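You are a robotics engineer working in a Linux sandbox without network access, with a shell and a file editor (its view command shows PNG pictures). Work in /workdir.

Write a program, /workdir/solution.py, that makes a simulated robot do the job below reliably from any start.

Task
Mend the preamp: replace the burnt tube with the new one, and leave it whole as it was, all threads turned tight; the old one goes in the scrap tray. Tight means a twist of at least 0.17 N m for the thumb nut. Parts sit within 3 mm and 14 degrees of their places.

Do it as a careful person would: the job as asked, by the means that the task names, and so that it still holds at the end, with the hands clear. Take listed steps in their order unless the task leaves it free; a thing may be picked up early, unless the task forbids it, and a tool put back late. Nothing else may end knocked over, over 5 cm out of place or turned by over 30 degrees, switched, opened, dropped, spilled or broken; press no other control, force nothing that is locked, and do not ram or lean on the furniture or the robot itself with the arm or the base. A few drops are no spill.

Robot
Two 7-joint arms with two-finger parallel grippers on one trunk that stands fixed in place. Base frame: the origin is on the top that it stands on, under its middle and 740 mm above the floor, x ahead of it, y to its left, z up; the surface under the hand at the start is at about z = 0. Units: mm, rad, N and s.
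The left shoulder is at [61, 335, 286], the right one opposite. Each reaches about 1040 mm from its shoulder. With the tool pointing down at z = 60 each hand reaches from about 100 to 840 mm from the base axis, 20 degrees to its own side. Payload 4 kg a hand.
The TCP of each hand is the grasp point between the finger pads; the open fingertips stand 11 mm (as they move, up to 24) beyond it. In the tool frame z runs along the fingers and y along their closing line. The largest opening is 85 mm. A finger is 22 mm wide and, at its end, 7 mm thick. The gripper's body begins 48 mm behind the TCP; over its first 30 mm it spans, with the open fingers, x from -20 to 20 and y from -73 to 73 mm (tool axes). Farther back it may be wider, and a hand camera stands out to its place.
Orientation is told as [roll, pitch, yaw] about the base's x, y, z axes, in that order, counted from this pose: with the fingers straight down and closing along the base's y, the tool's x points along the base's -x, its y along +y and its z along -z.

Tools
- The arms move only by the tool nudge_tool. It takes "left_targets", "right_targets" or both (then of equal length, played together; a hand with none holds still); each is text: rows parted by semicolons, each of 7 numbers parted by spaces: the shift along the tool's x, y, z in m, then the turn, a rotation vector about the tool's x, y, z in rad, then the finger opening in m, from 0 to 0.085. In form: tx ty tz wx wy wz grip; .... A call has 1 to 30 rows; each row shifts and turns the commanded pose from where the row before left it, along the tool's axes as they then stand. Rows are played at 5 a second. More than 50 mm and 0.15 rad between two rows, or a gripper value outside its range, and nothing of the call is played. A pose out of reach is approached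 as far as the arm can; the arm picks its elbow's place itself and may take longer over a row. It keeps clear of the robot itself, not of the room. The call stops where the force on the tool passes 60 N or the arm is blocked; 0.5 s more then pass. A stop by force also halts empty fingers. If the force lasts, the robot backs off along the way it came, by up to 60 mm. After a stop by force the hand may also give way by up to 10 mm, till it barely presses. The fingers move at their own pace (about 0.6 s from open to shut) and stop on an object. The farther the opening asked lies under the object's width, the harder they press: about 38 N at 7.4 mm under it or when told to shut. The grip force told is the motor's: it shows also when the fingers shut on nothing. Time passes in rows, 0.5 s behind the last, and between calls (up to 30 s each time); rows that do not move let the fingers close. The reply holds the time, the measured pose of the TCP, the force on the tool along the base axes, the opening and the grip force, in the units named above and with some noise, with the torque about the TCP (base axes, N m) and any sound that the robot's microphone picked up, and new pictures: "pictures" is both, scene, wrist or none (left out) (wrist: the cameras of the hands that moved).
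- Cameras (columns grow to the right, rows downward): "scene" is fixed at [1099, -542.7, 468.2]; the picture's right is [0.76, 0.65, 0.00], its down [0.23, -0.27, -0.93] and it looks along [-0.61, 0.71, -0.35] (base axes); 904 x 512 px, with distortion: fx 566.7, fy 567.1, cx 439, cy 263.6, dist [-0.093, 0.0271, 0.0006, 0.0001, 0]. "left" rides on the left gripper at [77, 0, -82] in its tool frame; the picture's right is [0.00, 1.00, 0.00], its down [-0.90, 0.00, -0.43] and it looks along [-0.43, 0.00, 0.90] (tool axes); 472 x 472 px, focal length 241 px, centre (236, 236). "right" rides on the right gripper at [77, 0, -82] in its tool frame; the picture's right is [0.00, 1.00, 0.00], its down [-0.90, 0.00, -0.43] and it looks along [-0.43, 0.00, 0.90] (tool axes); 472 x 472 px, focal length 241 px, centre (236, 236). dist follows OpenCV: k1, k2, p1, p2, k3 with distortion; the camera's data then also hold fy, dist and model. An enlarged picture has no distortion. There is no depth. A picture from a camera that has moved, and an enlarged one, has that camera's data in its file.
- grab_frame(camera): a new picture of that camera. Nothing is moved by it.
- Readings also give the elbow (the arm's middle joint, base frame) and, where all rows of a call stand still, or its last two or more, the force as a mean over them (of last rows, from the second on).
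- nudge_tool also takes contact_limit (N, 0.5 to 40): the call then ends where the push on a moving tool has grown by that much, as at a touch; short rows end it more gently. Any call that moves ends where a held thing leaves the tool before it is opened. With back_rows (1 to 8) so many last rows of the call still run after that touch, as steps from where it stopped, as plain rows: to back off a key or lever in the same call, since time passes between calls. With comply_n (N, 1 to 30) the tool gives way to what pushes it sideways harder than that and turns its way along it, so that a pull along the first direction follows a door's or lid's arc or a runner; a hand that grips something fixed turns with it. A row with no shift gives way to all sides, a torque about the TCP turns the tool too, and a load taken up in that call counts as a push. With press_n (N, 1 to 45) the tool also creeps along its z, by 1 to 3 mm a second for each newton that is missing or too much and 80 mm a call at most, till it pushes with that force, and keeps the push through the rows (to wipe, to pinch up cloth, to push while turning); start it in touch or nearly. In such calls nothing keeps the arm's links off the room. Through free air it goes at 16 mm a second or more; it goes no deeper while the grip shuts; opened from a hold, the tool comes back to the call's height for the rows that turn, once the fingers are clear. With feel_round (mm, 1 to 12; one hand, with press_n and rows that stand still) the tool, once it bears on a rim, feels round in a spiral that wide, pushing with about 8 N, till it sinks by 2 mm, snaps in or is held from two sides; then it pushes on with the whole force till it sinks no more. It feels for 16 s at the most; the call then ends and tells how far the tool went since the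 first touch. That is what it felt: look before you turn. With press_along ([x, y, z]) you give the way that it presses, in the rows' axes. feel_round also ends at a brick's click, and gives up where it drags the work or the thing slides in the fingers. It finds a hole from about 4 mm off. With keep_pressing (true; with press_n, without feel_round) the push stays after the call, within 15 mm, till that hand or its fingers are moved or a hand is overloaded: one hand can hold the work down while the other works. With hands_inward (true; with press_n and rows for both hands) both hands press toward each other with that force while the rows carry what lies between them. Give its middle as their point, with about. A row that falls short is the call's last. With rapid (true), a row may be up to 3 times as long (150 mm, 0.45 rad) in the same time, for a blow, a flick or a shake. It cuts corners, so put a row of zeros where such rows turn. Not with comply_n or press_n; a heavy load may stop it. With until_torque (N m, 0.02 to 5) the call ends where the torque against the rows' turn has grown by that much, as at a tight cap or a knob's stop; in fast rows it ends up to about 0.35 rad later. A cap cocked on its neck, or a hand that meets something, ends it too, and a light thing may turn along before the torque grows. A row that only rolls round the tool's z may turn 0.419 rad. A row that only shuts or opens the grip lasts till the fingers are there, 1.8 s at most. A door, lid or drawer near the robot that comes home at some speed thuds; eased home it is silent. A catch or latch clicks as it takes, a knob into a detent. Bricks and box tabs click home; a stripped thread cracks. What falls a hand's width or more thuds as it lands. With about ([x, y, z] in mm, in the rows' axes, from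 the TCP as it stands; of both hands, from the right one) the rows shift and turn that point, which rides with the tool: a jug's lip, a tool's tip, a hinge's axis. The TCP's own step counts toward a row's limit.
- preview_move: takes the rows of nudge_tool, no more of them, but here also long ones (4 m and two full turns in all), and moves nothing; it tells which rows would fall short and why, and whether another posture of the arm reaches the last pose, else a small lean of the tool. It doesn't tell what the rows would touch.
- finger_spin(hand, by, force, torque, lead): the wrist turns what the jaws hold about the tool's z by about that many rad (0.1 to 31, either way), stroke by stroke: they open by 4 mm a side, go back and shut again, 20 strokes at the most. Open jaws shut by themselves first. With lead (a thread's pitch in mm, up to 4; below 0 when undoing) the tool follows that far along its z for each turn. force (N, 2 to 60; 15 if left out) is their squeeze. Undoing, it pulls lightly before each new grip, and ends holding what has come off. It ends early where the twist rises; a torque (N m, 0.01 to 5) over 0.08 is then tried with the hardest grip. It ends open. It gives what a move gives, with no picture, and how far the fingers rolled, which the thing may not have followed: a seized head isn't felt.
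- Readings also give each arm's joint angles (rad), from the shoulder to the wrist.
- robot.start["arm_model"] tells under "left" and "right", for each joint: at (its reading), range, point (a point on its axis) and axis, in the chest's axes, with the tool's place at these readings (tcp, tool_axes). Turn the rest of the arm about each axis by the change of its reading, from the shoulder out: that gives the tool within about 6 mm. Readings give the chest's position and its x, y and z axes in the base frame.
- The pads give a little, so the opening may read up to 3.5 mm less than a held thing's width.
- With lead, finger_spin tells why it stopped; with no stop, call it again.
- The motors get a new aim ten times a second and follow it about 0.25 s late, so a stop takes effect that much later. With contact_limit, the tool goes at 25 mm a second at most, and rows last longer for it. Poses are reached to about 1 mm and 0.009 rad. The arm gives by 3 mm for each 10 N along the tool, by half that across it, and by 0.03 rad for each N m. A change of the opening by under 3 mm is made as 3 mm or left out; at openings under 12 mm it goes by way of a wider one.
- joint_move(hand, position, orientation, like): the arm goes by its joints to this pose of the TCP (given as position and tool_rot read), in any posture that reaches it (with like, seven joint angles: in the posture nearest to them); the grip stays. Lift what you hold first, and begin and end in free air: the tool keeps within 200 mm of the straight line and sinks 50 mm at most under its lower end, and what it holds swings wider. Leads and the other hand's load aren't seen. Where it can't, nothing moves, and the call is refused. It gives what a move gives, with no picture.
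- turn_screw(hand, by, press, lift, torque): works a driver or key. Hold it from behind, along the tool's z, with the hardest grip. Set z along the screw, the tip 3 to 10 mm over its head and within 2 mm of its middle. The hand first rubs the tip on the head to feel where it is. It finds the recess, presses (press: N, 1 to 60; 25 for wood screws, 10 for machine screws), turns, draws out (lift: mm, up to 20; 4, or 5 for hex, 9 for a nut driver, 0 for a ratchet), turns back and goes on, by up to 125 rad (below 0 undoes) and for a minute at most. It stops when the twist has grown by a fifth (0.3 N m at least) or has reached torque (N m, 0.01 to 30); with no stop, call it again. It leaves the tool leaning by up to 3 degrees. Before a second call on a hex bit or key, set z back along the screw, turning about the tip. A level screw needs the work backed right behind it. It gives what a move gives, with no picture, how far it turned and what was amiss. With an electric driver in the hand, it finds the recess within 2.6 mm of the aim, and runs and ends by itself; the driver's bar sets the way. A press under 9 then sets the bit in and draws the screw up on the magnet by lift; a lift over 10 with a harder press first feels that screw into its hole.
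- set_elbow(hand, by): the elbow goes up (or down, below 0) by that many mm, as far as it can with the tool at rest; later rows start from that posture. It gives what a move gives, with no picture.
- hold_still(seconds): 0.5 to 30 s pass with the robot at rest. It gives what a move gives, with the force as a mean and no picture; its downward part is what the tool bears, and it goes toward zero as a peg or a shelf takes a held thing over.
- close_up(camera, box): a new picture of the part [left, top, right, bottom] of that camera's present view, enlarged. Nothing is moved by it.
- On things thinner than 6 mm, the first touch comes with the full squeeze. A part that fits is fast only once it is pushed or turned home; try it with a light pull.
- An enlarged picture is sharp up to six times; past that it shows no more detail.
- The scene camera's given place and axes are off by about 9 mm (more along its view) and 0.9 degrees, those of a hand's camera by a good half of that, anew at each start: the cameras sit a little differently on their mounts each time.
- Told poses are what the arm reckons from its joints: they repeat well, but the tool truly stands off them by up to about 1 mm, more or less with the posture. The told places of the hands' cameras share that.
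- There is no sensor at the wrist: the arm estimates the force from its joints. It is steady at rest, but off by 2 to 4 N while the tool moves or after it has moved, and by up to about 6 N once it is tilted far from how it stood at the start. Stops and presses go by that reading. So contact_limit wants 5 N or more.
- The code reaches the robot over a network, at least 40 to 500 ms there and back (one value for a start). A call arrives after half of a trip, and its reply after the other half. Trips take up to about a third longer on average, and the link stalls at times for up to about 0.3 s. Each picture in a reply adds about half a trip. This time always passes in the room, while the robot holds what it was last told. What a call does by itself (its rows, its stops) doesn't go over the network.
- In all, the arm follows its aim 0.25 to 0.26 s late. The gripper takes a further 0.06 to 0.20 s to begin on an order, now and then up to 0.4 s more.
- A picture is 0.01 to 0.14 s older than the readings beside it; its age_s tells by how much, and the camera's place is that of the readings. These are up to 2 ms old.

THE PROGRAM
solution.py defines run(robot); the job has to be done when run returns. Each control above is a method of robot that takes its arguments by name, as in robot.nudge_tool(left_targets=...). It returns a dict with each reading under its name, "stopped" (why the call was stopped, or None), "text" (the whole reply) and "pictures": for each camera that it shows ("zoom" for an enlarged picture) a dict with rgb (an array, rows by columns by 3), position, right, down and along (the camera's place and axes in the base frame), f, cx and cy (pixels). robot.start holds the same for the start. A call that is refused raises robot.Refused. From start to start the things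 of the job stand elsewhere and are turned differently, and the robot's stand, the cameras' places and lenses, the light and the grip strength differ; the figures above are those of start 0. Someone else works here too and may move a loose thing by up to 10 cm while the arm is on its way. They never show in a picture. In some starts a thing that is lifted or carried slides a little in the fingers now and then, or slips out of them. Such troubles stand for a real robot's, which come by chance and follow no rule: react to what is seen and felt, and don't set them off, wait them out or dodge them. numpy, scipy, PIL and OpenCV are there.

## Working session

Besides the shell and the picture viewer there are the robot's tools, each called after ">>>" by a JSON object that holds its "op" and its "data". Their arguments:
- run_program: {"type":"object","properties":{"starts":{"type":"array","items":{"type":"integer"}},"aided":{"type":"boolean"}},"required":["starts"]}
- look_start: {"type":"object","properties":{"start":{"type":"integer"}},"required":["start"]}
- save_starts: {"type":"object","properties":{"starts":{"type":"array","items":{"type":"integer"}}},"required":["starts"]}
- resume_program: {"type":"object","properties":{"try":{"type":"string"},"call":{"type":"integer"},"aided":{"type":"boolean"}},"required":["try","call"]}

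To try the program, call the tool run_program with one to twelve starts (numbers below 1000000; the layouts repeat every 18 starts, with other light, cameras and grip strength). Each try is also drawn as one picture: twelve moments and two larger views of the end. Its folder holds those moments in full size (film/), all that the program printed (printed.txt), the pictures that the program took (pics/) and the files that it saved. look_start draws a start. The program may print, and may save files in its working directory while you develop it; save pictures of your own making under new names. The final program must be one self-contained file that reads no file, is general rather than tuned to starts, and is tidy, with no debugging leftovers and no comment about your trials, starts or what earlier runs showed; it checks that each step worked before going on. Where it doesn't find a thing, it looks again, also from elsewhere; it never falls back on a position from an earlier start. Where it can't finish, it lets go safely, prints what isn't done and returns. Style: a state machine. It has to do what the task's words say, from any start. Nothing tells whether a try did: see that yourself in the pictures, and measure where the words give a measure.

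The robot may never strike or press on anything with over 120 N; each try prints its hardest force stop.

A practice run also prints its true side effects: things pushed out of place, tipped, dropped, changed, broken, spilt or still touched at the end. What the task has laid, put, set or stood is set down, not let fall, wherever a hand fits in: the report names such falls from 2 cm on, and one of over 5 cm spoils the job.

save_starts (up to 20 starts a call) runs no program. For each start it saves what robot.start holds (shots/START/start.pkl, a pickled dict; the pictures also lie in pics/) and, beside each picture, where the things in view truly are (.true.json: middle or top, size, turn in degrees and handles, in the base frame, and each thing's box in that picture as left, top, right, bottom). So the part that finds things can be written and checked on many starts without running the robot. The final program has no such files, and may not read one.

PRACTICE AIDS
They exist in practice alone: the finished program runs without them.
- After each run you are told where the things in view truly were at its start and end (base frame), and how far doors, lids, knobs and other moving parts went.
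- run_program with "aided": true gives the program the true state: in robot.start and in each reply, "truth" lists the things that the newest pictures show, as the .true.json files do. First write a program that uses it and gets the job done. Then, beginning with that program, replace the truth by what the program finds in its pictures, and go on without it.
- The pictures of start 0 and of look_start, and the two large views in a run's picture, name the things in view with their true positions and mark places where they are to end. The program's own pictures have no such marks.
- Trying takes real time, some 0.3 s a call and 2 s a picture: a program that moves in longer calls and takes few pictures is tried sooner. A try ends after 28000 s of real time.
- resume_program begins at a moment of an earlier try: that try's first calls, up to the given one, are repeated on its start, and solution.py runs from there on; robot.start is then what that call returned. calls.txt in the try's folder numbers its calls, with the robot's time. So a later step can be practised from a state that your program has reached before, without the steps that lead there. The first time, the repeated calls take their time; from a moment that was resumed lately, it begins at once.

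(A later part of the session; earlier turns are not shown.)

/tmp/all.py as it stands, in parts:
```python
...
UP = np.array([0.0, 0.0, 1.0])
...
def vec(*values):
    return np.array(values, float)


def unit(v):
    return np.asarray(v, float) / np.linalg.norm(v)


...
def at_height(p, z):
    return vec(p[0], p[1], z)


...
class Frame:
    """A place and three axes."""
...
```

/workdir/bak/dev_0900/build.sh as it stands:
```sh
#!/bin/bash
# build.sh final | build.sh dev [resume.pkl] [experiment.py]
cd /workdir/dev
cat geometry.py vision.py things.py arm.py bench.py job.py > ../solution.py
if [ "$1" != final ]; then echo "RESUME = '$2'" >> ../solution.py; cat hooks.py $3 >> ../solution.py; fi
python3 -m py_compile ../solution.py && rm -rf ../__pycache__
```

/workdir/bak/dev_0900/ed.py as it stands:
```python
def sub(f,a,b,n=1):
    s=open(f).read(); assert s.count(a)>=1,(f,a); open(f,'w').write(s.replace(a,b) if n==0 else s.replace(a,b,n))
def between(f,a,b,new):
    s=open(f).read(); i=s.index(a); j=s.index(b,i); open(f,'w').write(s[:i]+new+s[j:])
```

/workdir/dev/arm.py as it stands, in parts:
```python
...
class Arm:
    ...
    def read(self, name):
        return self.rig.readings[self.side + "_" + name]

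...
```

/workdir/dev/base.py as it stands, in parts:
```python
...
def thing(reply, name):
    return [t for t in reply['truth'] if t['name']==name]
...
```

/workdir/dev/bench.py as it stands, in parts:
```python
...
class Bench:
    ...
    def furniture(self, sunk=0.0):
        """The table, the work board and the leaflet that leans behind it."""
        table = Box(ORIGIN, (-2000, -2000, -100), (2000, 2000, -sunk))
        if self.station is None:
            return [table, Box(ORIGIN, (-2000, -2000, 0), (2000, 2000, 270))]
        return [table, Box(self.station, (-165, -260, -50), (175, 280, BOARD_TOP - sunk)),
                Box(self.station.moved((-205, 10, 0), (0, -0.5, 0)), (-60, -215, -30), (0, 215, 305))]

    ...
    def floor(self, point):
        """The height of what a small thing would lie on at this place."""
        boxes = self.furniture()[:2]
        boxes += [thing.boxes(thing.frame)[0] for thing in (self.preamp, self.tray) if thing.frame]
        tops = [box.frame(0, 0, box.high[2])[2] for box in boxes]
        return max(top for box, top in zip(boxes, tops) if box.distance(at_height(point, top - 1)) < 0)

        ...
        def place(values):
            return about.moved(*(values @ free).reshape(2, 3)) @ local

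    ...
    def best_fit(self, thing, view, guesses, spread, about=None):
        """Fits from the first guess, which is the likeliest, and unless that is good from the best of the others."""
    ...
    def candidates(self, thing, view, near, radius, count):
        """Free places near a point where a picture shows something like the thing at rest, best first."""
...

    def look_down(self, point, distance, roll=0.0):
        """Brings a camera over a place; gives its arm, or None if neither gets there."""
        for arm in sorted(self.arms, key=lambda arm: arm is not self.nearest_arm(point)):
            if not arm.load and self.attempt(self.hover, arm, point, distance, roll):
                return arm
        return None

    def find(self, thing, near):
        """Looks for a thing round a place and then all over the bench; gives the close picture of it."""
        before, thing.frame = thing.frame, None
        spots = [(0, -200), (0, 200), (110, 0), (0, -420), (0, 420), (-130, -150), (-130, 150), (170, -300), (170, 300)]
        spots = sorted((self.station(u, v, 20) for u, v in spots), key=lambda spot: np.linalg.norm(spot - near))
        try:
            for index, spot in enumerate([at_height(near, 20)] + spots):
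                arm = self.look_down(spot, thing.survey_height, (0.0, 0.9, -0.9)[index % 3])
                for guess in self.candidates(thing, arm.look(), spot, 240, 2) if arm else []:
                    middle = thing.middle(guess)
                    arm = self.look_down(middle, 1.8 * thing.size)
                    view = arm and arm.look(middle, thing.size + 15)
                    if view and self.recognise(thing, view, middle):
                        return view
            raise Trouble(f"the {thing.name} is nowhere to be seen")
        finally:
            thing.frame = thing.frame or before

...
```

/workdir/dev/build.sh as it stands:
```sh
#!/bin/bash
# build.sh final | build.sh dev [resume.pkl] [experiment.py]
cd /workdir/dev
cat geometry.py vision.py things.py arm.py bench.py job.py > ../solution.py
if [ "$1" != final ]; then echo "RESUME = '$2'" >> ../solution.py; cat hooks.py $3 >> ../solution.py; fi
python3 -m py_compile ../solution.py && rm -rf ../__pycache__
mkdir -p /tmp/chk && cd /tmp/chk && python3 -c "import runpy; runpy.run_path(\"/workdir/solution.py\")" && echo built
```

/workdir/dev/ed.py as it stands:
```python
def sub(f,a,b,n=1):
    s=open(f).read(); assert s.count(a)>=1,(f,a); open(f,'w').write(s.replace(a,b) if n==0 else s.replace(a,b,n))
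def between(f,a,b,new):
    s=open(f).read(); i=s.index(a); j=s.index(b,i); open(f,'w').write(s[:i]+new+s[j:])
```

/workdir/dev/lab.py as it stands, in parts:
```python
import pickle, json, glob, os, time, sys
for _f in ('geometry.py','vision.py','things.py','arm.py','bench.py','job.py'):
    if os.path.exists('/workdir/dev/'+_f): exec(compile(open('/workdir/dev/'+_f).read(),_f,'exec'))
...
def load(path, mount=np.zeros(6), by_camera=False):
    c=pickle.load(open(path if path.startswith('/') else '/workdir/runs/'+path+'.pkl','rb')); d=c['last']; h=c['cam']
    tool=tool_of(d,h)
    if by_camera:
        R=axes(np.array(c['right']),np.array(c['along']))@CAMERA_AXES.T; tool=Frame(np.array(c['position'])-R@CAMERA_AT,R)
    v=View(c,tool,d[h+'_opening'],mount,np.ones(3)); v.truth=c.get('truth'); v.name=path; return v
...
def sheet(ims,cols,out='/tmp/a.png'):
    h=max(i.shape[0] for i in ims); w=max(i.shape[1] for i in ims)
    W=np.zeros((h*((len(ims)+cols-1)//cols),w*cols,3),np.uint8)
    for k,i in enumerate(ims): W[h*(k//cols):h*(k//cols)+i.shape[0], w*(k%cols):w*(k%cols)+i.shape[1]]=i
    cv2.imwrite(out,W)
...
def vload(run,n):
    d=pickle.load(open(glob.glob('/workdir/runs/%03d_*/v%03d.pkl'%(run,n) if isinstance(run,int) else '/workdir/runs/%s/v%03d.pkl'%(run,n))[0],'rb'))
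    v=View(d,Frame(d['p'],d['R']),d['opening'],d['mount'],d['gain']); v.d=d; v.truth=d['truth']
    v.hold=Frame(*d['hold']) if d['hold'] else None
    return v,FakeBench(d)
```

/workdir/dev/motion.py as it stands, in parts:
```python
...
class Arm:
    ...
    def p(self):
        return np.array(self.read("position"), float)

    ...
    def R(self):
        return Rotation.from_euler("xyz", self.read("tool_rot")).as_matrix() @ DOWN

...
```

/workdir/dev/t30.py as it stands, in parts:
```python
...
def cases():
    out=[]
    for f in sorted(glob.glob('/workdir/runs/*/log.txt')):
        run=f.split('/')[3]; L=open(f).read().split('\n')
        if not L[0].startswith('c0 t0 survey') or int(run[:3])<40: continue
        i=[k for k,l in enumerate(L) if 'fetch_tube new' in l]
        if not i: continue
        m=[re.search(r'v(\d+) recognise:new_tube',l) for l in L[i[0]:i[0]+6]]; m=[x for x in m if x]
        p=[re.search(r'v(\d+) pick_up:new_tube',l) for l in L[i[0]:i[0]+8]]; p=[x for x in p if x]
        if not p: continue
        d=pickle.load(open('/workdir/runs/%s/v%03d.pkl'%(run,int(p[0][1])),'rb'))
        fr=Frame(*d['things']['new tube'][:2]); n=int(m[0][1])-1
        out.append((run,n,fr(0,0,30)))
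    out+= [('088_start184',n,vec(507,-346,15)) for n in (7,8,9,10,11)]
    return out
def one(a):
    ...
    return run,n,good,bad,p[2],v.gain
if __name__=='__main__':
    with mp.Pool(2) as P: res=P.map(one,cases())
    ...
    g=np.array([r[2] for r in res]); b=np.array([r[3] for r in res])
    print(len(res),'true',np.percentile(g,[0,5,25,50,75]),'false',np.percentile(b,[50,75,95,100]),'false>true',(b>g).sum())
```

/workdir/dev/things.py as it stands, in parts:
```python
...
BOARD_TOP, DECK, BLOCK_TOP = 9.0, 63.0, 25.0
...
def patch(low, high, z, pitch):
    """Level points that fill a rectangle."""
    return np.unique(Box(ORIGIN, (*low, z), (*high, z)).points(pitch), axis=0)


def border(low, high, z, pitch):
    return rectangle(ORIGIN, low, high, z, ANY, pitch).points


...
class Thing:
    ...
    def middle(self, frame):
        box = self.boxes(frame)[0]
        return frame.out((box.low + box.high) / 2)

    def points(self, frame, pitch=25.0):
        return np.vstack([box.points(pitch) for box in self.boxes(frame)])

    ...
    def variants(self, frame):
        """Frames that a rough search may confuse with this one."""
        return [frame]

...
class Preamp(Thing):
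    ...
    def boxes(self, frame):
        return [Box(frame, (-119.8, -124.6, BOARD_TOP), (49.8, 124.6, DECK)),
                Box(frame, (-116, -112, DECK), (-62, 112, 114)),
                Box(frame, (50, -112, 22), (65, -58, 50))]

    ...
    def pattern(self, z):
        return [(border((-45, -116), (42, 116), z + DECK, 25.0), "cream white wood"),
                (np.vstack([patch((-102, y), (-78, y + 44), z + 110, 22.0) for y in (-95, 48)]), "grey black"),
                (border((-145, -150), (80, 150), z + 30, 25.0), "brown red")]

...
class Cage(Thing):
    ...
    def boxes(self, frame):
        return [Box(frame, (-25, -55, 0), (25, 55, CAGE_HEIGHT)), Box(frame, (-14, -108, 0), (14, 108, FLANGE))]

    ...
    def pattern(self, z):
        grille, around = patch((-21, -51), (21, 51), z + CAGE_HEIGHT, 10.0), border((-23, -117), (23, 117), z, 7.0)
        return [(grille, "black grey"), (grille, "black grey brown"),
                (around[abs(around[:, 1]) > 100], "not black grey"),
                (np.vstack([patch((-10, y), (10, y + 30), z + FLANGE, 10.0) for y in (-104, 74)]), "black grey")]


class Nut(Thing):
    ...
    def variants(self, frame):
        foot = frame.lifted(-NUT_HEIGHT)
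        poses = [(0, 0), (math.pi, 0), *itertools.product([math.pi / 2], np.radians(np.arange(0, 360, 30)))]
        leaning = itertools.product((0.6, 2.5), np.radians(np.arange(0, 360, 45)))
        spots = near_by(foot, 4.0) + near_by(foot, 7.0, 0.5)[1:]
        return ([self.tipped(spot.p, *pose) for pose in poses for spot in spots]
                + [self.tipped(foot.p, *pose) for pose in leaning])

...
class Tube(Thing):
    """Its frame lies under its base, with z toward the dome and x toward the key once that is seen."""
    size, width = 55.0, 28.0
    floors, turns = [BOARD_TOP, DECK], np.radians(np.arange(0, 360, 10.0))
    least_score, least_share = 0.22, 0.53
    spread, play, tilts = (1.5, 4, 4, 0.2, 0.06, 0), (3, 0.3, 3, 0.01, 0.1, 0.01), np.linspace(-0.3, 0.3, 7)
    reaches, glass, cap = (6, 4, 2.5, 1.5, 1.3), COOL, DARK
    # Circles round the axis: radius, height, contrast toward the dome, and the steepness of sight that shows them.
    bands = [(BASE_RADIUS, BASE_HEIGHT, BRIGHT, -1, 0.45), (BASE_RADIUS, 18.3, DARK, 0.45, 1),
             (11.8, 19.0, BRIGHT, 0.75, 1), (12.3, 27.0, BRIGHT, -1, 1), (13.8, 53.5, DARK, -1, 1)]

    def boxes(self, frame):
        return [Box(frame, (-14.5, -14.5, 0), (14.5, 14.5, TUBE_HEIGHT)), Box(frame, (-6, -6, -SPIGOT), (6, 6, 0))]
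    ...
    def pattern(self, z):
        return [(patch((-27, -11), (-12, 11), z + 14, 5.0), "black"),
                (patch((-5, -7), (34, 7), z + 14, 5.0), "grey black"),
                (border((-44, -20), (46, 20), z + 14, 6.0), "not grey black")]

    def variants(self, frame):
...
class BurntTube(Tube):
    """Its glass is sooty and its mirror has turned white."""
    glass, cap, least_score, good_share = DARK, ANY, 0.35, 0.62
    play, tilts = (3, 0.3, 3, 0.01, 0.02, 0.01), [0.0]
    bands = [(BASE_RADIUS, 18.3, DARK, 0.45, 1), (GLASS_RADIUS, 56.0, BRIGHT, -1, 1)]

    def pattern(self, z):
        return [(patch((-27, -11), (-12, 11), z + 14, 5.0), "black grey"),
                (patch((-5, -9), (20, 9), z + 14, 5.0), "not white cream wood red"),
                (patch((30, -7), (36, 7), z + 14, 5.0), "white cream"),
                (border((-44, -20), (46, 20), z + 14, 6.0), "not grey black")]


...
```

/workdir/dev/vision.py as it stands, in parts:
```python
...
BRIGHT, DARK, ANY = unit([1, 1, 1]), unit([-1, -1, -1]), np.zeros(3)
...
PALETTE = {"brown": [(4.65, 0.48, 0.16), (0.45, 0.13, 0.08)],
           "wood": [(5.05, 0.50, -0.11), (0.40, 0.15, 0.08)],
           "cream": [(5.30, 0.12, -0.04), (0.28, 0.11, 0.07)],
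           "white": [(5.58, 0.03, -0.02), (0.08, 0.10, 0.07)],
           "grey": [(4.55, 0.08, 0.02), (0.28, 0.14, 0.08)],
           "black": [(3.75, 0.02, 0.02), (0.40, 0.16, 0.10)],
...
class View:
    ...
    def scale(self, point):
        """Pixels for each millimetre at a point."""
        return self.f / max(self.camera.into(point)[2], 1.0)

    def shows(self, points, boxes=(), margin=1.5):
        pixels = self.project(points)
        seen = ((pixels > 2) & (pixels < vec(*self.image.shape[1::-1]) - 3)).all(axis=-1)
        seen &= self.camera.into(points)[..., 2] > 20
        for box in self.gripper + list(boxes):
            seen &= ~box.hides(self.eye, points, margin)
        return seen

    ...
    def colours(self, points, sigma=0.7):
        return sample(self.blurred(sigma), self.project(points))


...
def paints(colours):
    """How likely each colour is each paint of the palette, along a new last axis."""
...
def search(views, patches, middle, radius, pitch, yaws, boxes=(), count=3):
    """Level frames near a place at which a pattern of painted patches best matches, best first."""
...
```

View /tmp/a.png

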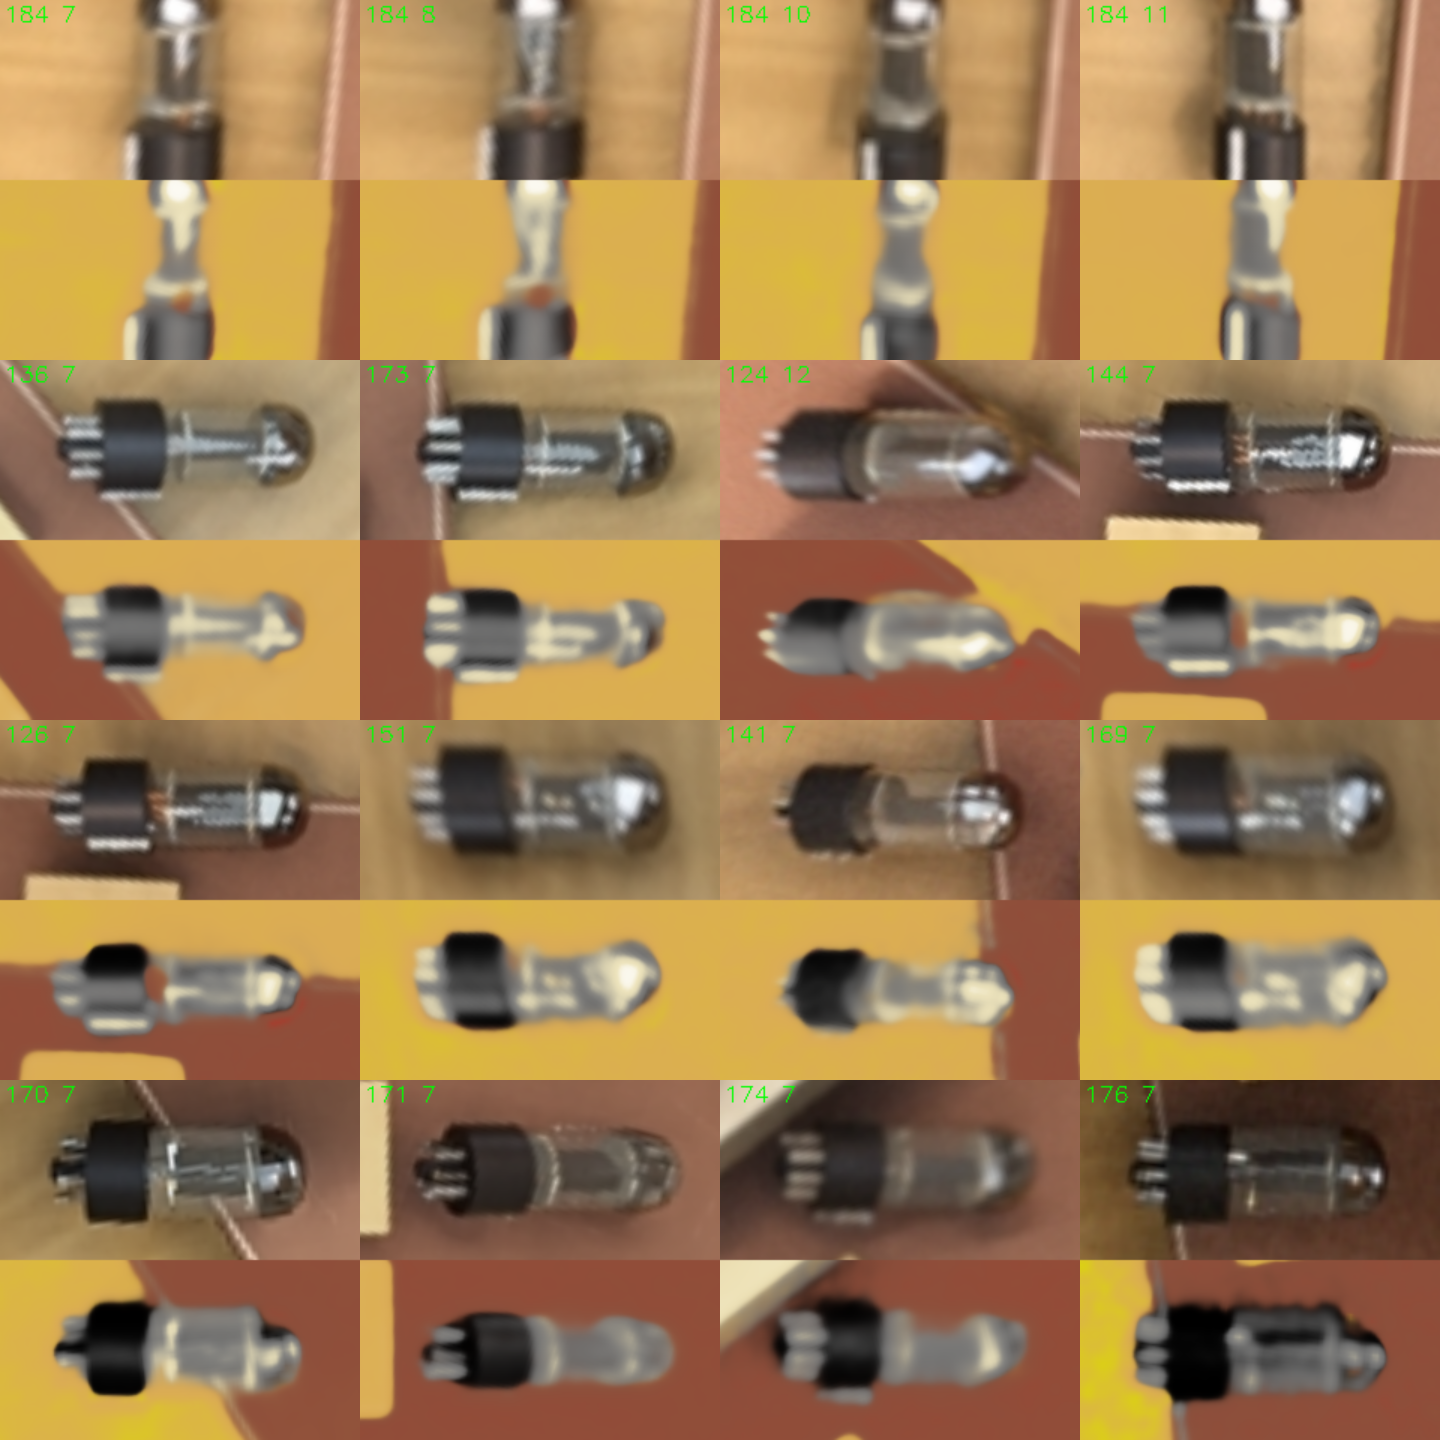

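```bash
cd /workdir/dev; cat > t32.py <<'E'
exec(open('t30.py').read().split("if __name__")[0])
base=lambda z:patch((-27, -11), (-12, 11), z + 14, 5.0); glass=lambda z:patch((-5, -7), (34, 7), z + 14, 5.0); rnd=lambda z:border((-44, -20), (46, 20), z + 14, 6.0)
PAT=dict(A=lambda s,z:[(base(z),"black"),(glass(z),"grey black"),(rnd(z),"not grey black")],
 B=lambda s,z:[(base(z),"black grey"),(glass(z),"grey black cream white"),(rnd(z),"not grey black")],
 C=lambda s,z:[(base(z),"black grey"),(glass(z),"grey black cream white"),(glass(z),"grey black"),(rnd(z),"not grey black")],
 D=lambda s,z:[(base(z),"black grey"),(glass(z),"grey black"),(rnd(z),"not grey black")],
 E=lambda s,z:[(base(z),"black grey"),(glass(z),"grey black cream white" if z<DECK else "grey black"),(rnd(z),"not grey black cream white" if z<DECK else "not grey black")])
def go(a):
    Tube.pattern=PAT[a[0]]; return one(a[1])
if __name__=='__main__':
  C=[c for c in cases() if c[:2] not in (('058_start122',10),('088_start184',9))]
  for k in sys.argv[1]:
    with mp.Pool(2) as P: res=P.map(go,[(k,c) for c in C])
    res.sort(key=lambda r:r[2]-r[3])
    print(k,[(r[0][-3:],r[1],round(r[2],2),round(r[3],2)) for r in res[:7]])
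    g=np.array([r[2] for r in res]); b=np.array([r[3] for r in res])
    print('  ',len(res),'true',np.percentile(g,[0,5,25,50,75]),'false',np.percentile(b,[50,75,95,100]),'false>true',(b>g).sum())
E
time python3 t32.py ABCDE
```

```text
A [('184', 7, -1, 0.2), ('184', 8, -1, 0.19), ('136', 7, 0.22, 0.2), ('144', 7, 0.3, 0.28), ('184', 11, 0.17, 0.14), ('184', 10, 0.22, 0.17), ('169', 7, 0.4, 0.27)]
   63 true [-1.    0.22  0.44  0.59  0.69] false [0.21 0.3  0.34 0.38] false>true 2
B [('184', 8, 0.67, 0.73), ('184', 10, 0.64, 0.69), ('144', 7, 0.78, 0.75), ('146', 7, 0.74, 0.69), ('150', 8, 0.82, 0.76), ('149', 7, 0.78, 0.72), ('171', 7, 0.76, 0.7)]
   63 true [0.64 0.71 0.82 0.88 0.94] false [0.7  0.72 0.74 0.76] false>true 2
C [('184', 8, 0.44, 0.42), ('141', 7, 0.61, 0.47), ('144', 7, 0.61, 0.45), ('130', 7, 0.66, 0.46), ('125', 7, 0.69, 0.47), ('149', 7, 0.71, 0.48), ('173', 7, 0.71, 0.48)]
   63 true [0.44 0.54 0.72 0.81 0.87] false [0.47 0.51 0.59 0.62] false>true 0
D [('184', 7, 0.46, 0.25), ('184', 8, 0.45, 0.22), ('169', 7, 0.72, 0.42), ('151', 7, 0.69, 0.38), ('184', 10, 0.49, 0.17), ('130', 7, 0.67, 0.34), ('184', 11, 0.52, 0.18)]
   63 true [0.45 0.53 0.7  0.77 0.85] false [0.29 0.34 0.48 0.52] false>true 0
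E [('184', 8, 0.67, 0.3), ('184', 7, 0.69, 0.28), ('144', 7, 0.77, 0.34), ('143', 7, 0.95, 0.52), ('143', 7, 0.95, 0.51), ('123', 7, 0.92, 0.48), ('136', 7, 0.83, 0.38)]
   63 true [0.64 0.7  0.82 0.88 0.94] false [0.32 0.37 0.48 0.52] false>true 0
real	1m54.923s
user	3m37.798s
sys	0m5.743s
```

```bash
cd /workdir/dev; cat > t33.py <<'E'
exec(open('t32.py').read().split("def go")[0])
plain=lambda z:"black grey cream white" if z<DECK else "black grey"
PAT['F']=lambda s,z:[(base(z),"black grey"),(base(z),"black"),(glass(z),plain(z)),(glass(z),plain(z)),(rnd(z),"not "+plain(z)),(rnd(z),"not "+plain(z))]
PAT['G']=lambda s,z:[(base(z),"black grey"),(base(z),"black"),(glass(z),plain(z)),(rnd(z),"not "+plain(z))]
PAT['H']=lambda s,z:[(base(z),"black grey"),(glass(z),plain(z)[6:]),(glass(z),plain(z)),(rnd(z),"not "+plain(z))]
def closeups():
    out=[]
    for f in sorted(glob.glob('/workdir/runs/*/log.txt')):
        run=f.split('/')[3]; L=open(f).read().split('\n')
        if int(run[:3])<30: continue
        for k,l in enumerate(L):
            m=re.search(r'v(\d+) recognise:new_tube',l)
            if m and k+2<len(L) and 'pick_up:new' in L[k+1] and 'pick_up:new' in L[k+2]:
                n=int(re.search(r'v(\d+)',L[k+1])[1])
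                try: d=pickle.load(open('/workdir/runs/%s/v%03d.pkl'%(run,n),'rb'))
                except Exception: continue
                out.append((run,int(m[1]),d['things']['new tube'][:2]))
    return out
def go(a):
    k,(run,n,fr)=a; fr=Frame(*fr); Tube.pattern=PAT[k]
    v,b=vload(run,n); t=b.new; t.frame=None; t.least_score=0.0; near=t.middle(fr)+vec(4,-3,0)
    sc=max(s for fl in t.floors for sp,s in search([v],t.pattern(fl),near,25,4/3,t.turns,b.boxes(t),1) if abs(b.floor(sp.p)-fl)<20) if 1 else 0
    g=b.candidates(t,v,near,25,1)
    if not g: return run,n,sc,0,0,0,0,fr.p[2]
    f,s=b.best_fit(t,v,t.variants(g[0]),t.spread)
    return run,n,sc,g[0].R[:,2]@fr.R[:,2],s,f.R[:,2]@fr.R[:,2],np.linalg.norm(t.middle(f)-t.middle(fr)),fr.p[2]
def safe(a):
    try: return go(a)
    except ValueError: return None
if __name__=='__main__':
  C=closeups()
  for k in sys.argv[1]:
    with mp.Pool(2) as P: res=[r for r in P.map(safe,[(k,c) for c in C]) if r]
    print(k,len(res),'score',np.percentile([r[2] for r in res],[0,5,25,50]),'first flipped',sum(r[3]<0.8 for r in res),'share',np.percentile([r[4] for r in res],[0,5,25,50]),'deck',[round(r[2],2) for r in res if r[7]>60])
    for r in res:
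        if r[5]<0.98 or r[6]>5 or r[4]<0.55: print('   ',r[0],r[1],np.array(r[2:]))
E
time python3 t33.py AEGH
```

```text
A 152 score [0.28 0.52 0.64 0.68] first flipped 0 share [0.58 0.68 0.75 0.77] deck []
E 152 score [0.81 0.87 0.92 0.97] first flipped 2 share [0.58 0.69 0.76 0.78] deck []
    086_start172 8 [ 0.86  0.99  0.72  0.99  5.04 15.02]
G 152 score [0.57 0.71 0.79 0.82] first flipped 0 share [0.58 0.69 0.76 0.78] deck []
    086_start172 8 [ 0.77  0.99  0.72  0.99  5.04 15.02]
H 152 score [0.63 0.72 0.83 0.9 ] first flipped 0 share [0.58 0.69 0.76 0.78] deck []
    086_start172 8 [ 0.77  0.99  0.72  0.99  5.04 15.02]
real	6m48.988s
user	12m53.083s
sys	0m9.201s
```

```bash
cd /workdir/dev; sed -i 's/^def go(a):/plain=lambda z:"black grey cream white" if z<DECK else "black grey"\nPAT["G"]=lambda s,z:[(base(z),"black grey"),(base(z),"black"),(glass(z),plain(z)),(rnd(z),"not "+plain(z))]\nPAT["H"]=lambda s,z:[(base(z),"black grey"),(glass(z),plain(z)[6:]),(glass(z),plain(z)),(rnd(z),"not "+plain(z))]\ndef go(a):/' t32.py; time python3 t32.py GH
```

```text
G [('144', 7, 0.51, 0.4), ('184', 7, 0.36, 0.15), ('184', 10, 0.36, 0.13), ('184', 11, 0.33, 0.1), ('149', 7, 0.59, 0.28), ('178', 7, 0.74, 0.43), ('166', 7, 0.74, 0.42)]
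   63 true [0.33 0.37 0.64 0.74 0.81] false [0.31 0.4  0.45 0.49] false>true 0
H [('143', 7, 0.88, 0.48), ('184', 10, 0.6, 0.19), ('171', 7, 0.71, 0.28), ('184', 7, 0.61, 0.16), ('177', 7, 0.68, 0.24), ('173', 7, 0.82, 0.36), ('135', 7, 0.71, 0.24)]
   63 true [0.6  0.65 0.78 0.82 0.88] false [0.16 0.25 0.35 0.48] false>true 0
real	0m53.685s
user	1m40.881s
sys	0m2.771s
```

```bash
cd /workdir/dev; python3 - <<'E'
from ed import *
sub('things.py','''        return [(patch((-27, -11), (-12, 11), z + 14, 5.0), "black"),
                (patch((-5, -7), (34, 7), z + 14, 5.0), "grey black"),
                (border((-44, -20), (46, 20), z + 14, 6.0), "not grey black")]
''','''        """A colourless body; its glints tell nothing where it lies on the pale chassis."""
        glass, pale = patch((-5, -7), (34, 7), z + 14, 5.0), "grey cream white" if z < DECK else "grey"
        return [(patch((-27, -11), (-12, 11), z + 14, 5.0), "black grey"), (glass, pale), (glass, "black " + pale),
                (border((-44, -20), (46, 20), z + 14, 6.0), "not black " + pale)]
''')
sub('things.py','least_score, least_share = 0.22, 0.53','least_score, least_share = 0.35, 0.53')
sub('things.py','glass, cap, least_score, good_share = DARK, ANY, 0.35, 0.62','glass, cap, good_share = DARK, ANY, 0.62')
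E
cat > t34.py <<'E'
exec(open('lab.py').read())
import multiprocessing as mp, re
exec(os.environ.get('PRE',''))
def final(run,name,n):
    for k in range(n+1,n+6):
        try: d=pickle.load(open('/workdir/runs/%s/v%03d.pkl'%(run,k),'rb'))
        except Exception: continue
        if name in d['things']: return Frame(*d['things'][name][:2])
def cases(tag,name,back):
    out=[]
    for f in sorted(glob.glob('/workdir/runs/*/log.txt')):
        run=f.split('/')[3]; L=open(f).read()
        if int(run[:3])<40 or not L.startswith('c0 t0 survey'): continue
        for m in re.finditer(r'v(\d+) %s ([\d.]+)'%tag,L):
            fr=final(run,name,int(m[1]))
            if fr and float(m[2])>0.5: out+=[(run,int(m[1])-k,name,(fr.p,fr.R),int(m[1])+1,float(m[2])) for k in back]
    return out
def go(a):
    run,n,name,fr,after,sh=a; fr=Frame(*fr)
    v,b=vload(run,n)
    if n<=6:
        _,b=vload(run,7); d=pickle.load(open('/workdir/runs/%s/v%03d.pkl'%(run,7),'rb'))
        side=0 if v.d['mount'] is None else None
    t=[t for t in b.things if t.name==name][0]; t.frame=None; near=t.middle(fr)
    sc=[s for fl in t.floors for sp,s in search([v],t.pattern(fl),near,14,t.grain*.7,t.turns,b.boxes(t),1) if abs(b.floor(sp.p)-fl)<20]
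    return run,n,max(sc,default=-1),sh
if __name__=='__main__':
  for tag,name,back in [('recognise:burnt_tube','burnt tube',(0,)),('recognise:burnt_tube','burnt tube',(1,)),('recognise:tube_holder','tube holder',(0,)),('recognise:scrap_tray','scrap tray',(0,)),('recognise:cage','cage',(0,1)),('recognise:left_thumb_nut','left thumb nut',(0,1)),('recognise:right_thumb_nut','right thumb nut',(0,1))]:
    with mp.Pool(2) as P: res=P.map(go,cases(tag,name,back))
    res.sort(key=lambda r:r[2])
    if res: print(name,back,len(res),'score',np.percentile([r[2] for r in res],[0,5,25,50]),'share',np.percentile([r[3] for r in res],[0,5,25,50]),[(r[0],r[1],round(r[2],2)) for r in res[:4]])
E
time python3 t34.py
```

```text
burnt tube (0,) 68 score [0.64 0.72 0.79 0.84] share [0.62 0.64 0.72 0.86] [('059_start140', 38, 0.64), ('058_start124', 36, 0.66), ('058_start127', 33, 0.71), ('058_start128', 40, 0.72)]
burnt tube (1,) 68 score [0.   0.01 0.76 0.81] share [0.62 0.64 0.72 0.86] [('058_start121', 31, 0.0), ('059_start139', 31, 0.0), ('060_start149', 31, 0.0), ('068_start156', 33, 0.0)]
tube holder (0,) 72 score [0.48 0.51 0.6  0.66] share [0.83 0.91 1.   1.  ] [('040_start72', 5, 0.48), ('059_start133', 5, 0.48), ('060_start146', 5, 0.5), ('040_start68', 5, 0.51)]
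scrap tray (0,) 63 score [0.51 0.59 0.72 0.88] share [0.57 0.62 0.7  1.  ] [('068_start165', 2, 0.51), ('086_start168', 2, 0.55), ('060_start150', 2, 0.57), ('059_start138', 2, 0.59)]
cage (0, 1) 14 score [0.36 0.55 0.71 0.78] share [0.59 0.59 0.81 0.85] [('040_start72', 56, 0.36), ('040_start72', 57, 0.65), ('068_start161', 39, 0.71), ('068_start156', 44, 0.71)]
real	0m15.053s
user	0m24.810s
sys	0m1.302s
```

```bash
cd /workdir/dev; cat > t35.py <<'E'
exec(open('lab.py').read())
import multiprocessing as mp, re
exec(os.environ.get('PRE',''))
def go(run):
    v7,b=vload(run,7); t=b.block; fr=t.frame; t.frame=None; out=[]
    for n in (4,5,6,7):
        v,_=vload(run,n); v.place(v7.d['mount']); v.gain=v7.gain
        if v.shows(fr.out(border((-30,-30),(30,30),0,6.)),b.boxes()).mean()<0.9: out+=[np.nan]*2; continue
        f=search([v],t.pattern(9),fr.p+vec(13,7,0),110,4.0,t.turns,b.boxes(t)+b.furniture()[2:],6)
        out+=[max([s for sp,s in f if np.hypot(*(sp.p-fr.p)[:2])<10],default=-1),max([s for sp,s in f if np.hypot(*(sp.p-fr.p)[:2])>=10],default=-1)]
    return run,out
if __name__=='__main__':
    runs=[f.split('/')[3] for f in sorted(glob.glob('/workdir/runs/*/v007.pkl')) if int(f.split('/')[3][:3])>=58 and open(f[:-8]+'log.txt').read().find('tube_holder')>0]
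    with mp.Pool(2) as P: res=P.map(go,runs)
    A=np.array([r[1] for r in res]); print(len(A)); print(np.nanpercentile(A,[0,5,25,50,95,100],axis=0))
    for r in sorted(res,key=lambda r:np.nan_to_num(r[1][6],nan=1))[:5]: print(r[0],np.array(r[1]))
E
time python3 t35.py 2>&1 | grep -v Warn
```

```text
61
[[0.73 0.37 0.58 0.34 0.41 0.34 0.72 0.41]
 [0.81 0.39 0.62 0.38 0.43 0.37 0.86 0.42]
 [0.86 0.42 0.73 0.4  0.54 0.4  0.91 0.43]
 [0.9  0.43 0.81 0.41 0.62 0.41 0.93 0.44]
 [0.97 0.45 0.95 0.43 0.86 0.43 0.96 0.46]
 [0.97 0.46 0.95 0.44 0.9  0.44 0.97 0.47]]
068_start164 [0.73 0.42 0.58 0.42 0.41 0.4  0.72 0.43]
060_start146 [0.79 0.44 0.64 0.4  0.49 0.37 0.81 0.44]
058_start128 [0.79 0.42 0.72 0.4  0.62 0.38 0.81 0.47]
068_start156 [0.84 0.43 0.59 0.42 0.42 0.4  0.86 0.42]
068_start162 [0.83 0.41 0.68 0.41 0.54 0.41 0.86 0.44]
real	0m9.953s
user	0m18.314s
sys	0m0.424s
```

```bash
cd /workdir/dev; cat > t36.py <<'E'
exec(open('lab.py').read())
import multiprocessing as mp, re
exec(os.environ.get('PRE',''))
def go(run):
    out=[]
    for f in sorted(glob.glob('/workdir/runs/%s/v*.pkl'%run))[6:]:
        n=int(f[-7:-4]); v,b=vload(run,n)
        if v.f>260 or v.hold: continue
        for t in b.nuts+[b.cage]:
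            if t.frame is None or t.status!='parked': continue
            fr=t.frame; d=np.linalg.norm(v.eye-t.middle(fr))
            if d<170 or d>380 or v.shows(t.points(fr)+3*UP,b.boxes(t)).mean()<0.93: continue
            if unit(v.eye-t.middle(fr))[2]<0.75: continue
            t.frame=None
            sc=[s for fl in t.floors for sp,s in search([v],t.pattern(fl),fr.p+vec(1.3,1.7,0),18,t.grain,t.turns,b.boxes(t),1) if abs(b.floor(sp.p)-fl)<20]
            t.frame=fr
            out.append((t is b.cage,max(sc,default=-1),run,n,d))
    return out
if __name__=='__main__':
    runs=[f.split('/')[3] for f in sorted(glob.glob('/workdir/runs/*/v007.pkl')) if int(f.split('/')[3][:3])>=58 and open(f[:-8]+'log.txt').read().find('tube_holder')>0]
    with mp.Pool(2) as P: res=sum(P.map(go,runs),[])
    for c in (0,1):
        R=sorted(r for r in res if r[0]==c); print('cage' if c else 'nut',len(R),np.percentile([r[1] for r in R],[0,5,25,50]) if R else '',[(r[2],r[3],round(r[1],2),int(r[4])) for r in R[:10]])
E
time python3 t36.py 2>&1 | grep -v Warn
```

```text
nut 391 [0.25 0.28 0.56 0.61] [('086_start174', 29, 0.25, 294), ('059_start136', 27, 0.26, 238), ('058_start124', 28, 0.27, 206), ('086_start171', 23, 0.27, 223), ('059_start133', 23, 0.27, 213), ('059_start135', 23, 0.27, 209), ('086_start174', 23, 0.27, 212), ('058_start126', 23, 0.27, 206), ('068_start165', 53, 0.28, 284), ('068_start165', 70, 0.28, 284)]
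cage 184 [0.22 0.52 0.62 0.69] [('068_start161', 38, 0.22, 184), ('058_start125', 36, 0.23, 194), ('060_start147', 39, 0.31, 178), ('059_start138', 37, 0.43, 178), ('086_start173', 41, 0.47, 187), ('068_start163', 39, 0.47, 186), ('086_start171', 37, 0.48, 198), ('058_start122', 48, 0.49, 188), ('086_start174', 39, 0.5, 191), ('058_start127', 39, 0.52, 191)]
real	0m25.534s
user	0m42.810s
sys	0m2.964s
```

```bash
cd /workdir/dev; cat > t37.py <<'E'
exec(open('t36.py').read().split("if __name__")[0])
if __name__=='__main__':
    runs=[f.split('/')[3] for f in sorted(glob.glob('/workdir/runs/*/v007.pkl')) if int(f.split('/')[3][:3])>=58 and open(f[:-8]+'log.txt').read().find('tube_holder')>0]
    with mp.Pool(2) as P: res=sorted(r for r in sum(P.map(go,runs),[]) if not r[0])
    print(np.histogram([r[1] for r in res],np.arange(0.2,0.9,0.05))[0])
    COL={"brown":(60,80,140),"wood":(90,170,220),"cream":(190,230,240),"white":(255,255,255),"grey":(130,130,130),"black":(0,0,0),"red":(0,0,255),"brass":(0,220,220)}
    ims=[]
    for r in res[:70:3]:
        v,b=vload(r[2],r[3]); best=None
        for t in b.nuts:
            fr=t.frame
            if t.status!='parked' or abs(np.linalg.norm(v.eye-t.middle(fr))-r[4])>1e-6: continue
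            xs,ys=np.meshgrid(np.arange(-35,35,.4),np.arange(-35,35,.4)); pts=fr.p+np.stack([xs,ys,0*xs],-1)
            c=v.colours(pts,max(.5,1.05*v.scale(fr.p))); P=paints(v.gain*c)
            im=np.vstack([np.clip(v.colours(pts,.4),0,255)[...,::-1],P@np.array([COL[k] for k in PALETTE])]).astype(np.uint8).copy()
            cv2.putText(im,'%s %d %.2f'%(r[2][-3:],r[3],r[1]),(2,14),0,.5,(0,160,0),1); ims.append(im)
    sheet(ims,8)
E
python3 t37.py 2>&1 | grep -v Warn
```

```text
[  0  31  11  18   6  12  13  73 198  29   0   0   0]
```

View /tmp/a.png

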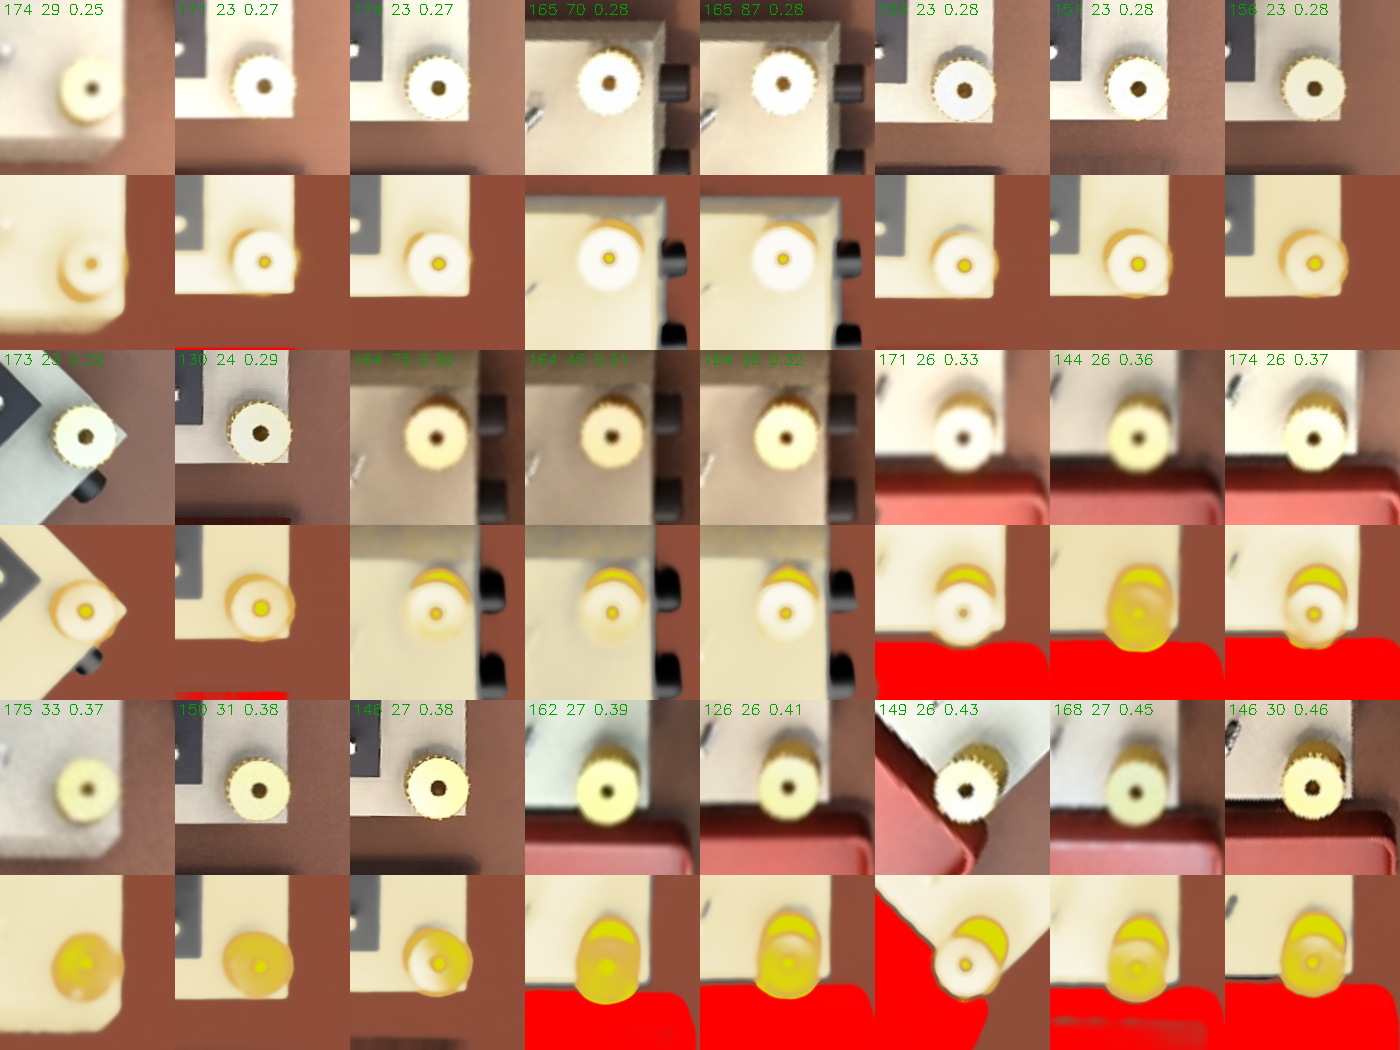

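```bash
cd /workdir/dev; python3 - <<'E'
from ed import *
sub('bench.py','''            for index, spot in enumerate([at_height(near, 20)] + spots):
                arm = self.look_down(spot, thing.survey_height, (0.0, 0.9, -0.9)[index % 3])
''','''            for spot, roll in zip([at_height(near, 20)] + spots, itertools.cycle((0.0, 0.9, -0.9))):
                arm = self.look_down(spot, thing.survey_height, roll)
''')
sub('bench.py','arm = self.look_down(middle, 1.8 * thing.size)','arm = self.look_down(middle, 1.8 * thing.size, roll)')
sub('bench.py','def look_down(self, point, distance, roll=0.0):','def look_down(self, point, distance, roll):')
E
grep -n look_down *.py | grep -v '^[te][0-9]'; ./build.sh dev
```

```text
bench.py:172:    def look_down(self, point, distance, roll):
bench.py:186:                arm = self.look_down(spot, thing.survey_height, roll)
bench.py:189:                    arm = self.look_down(middle, 1.8 * thing.size, roll)
built
```

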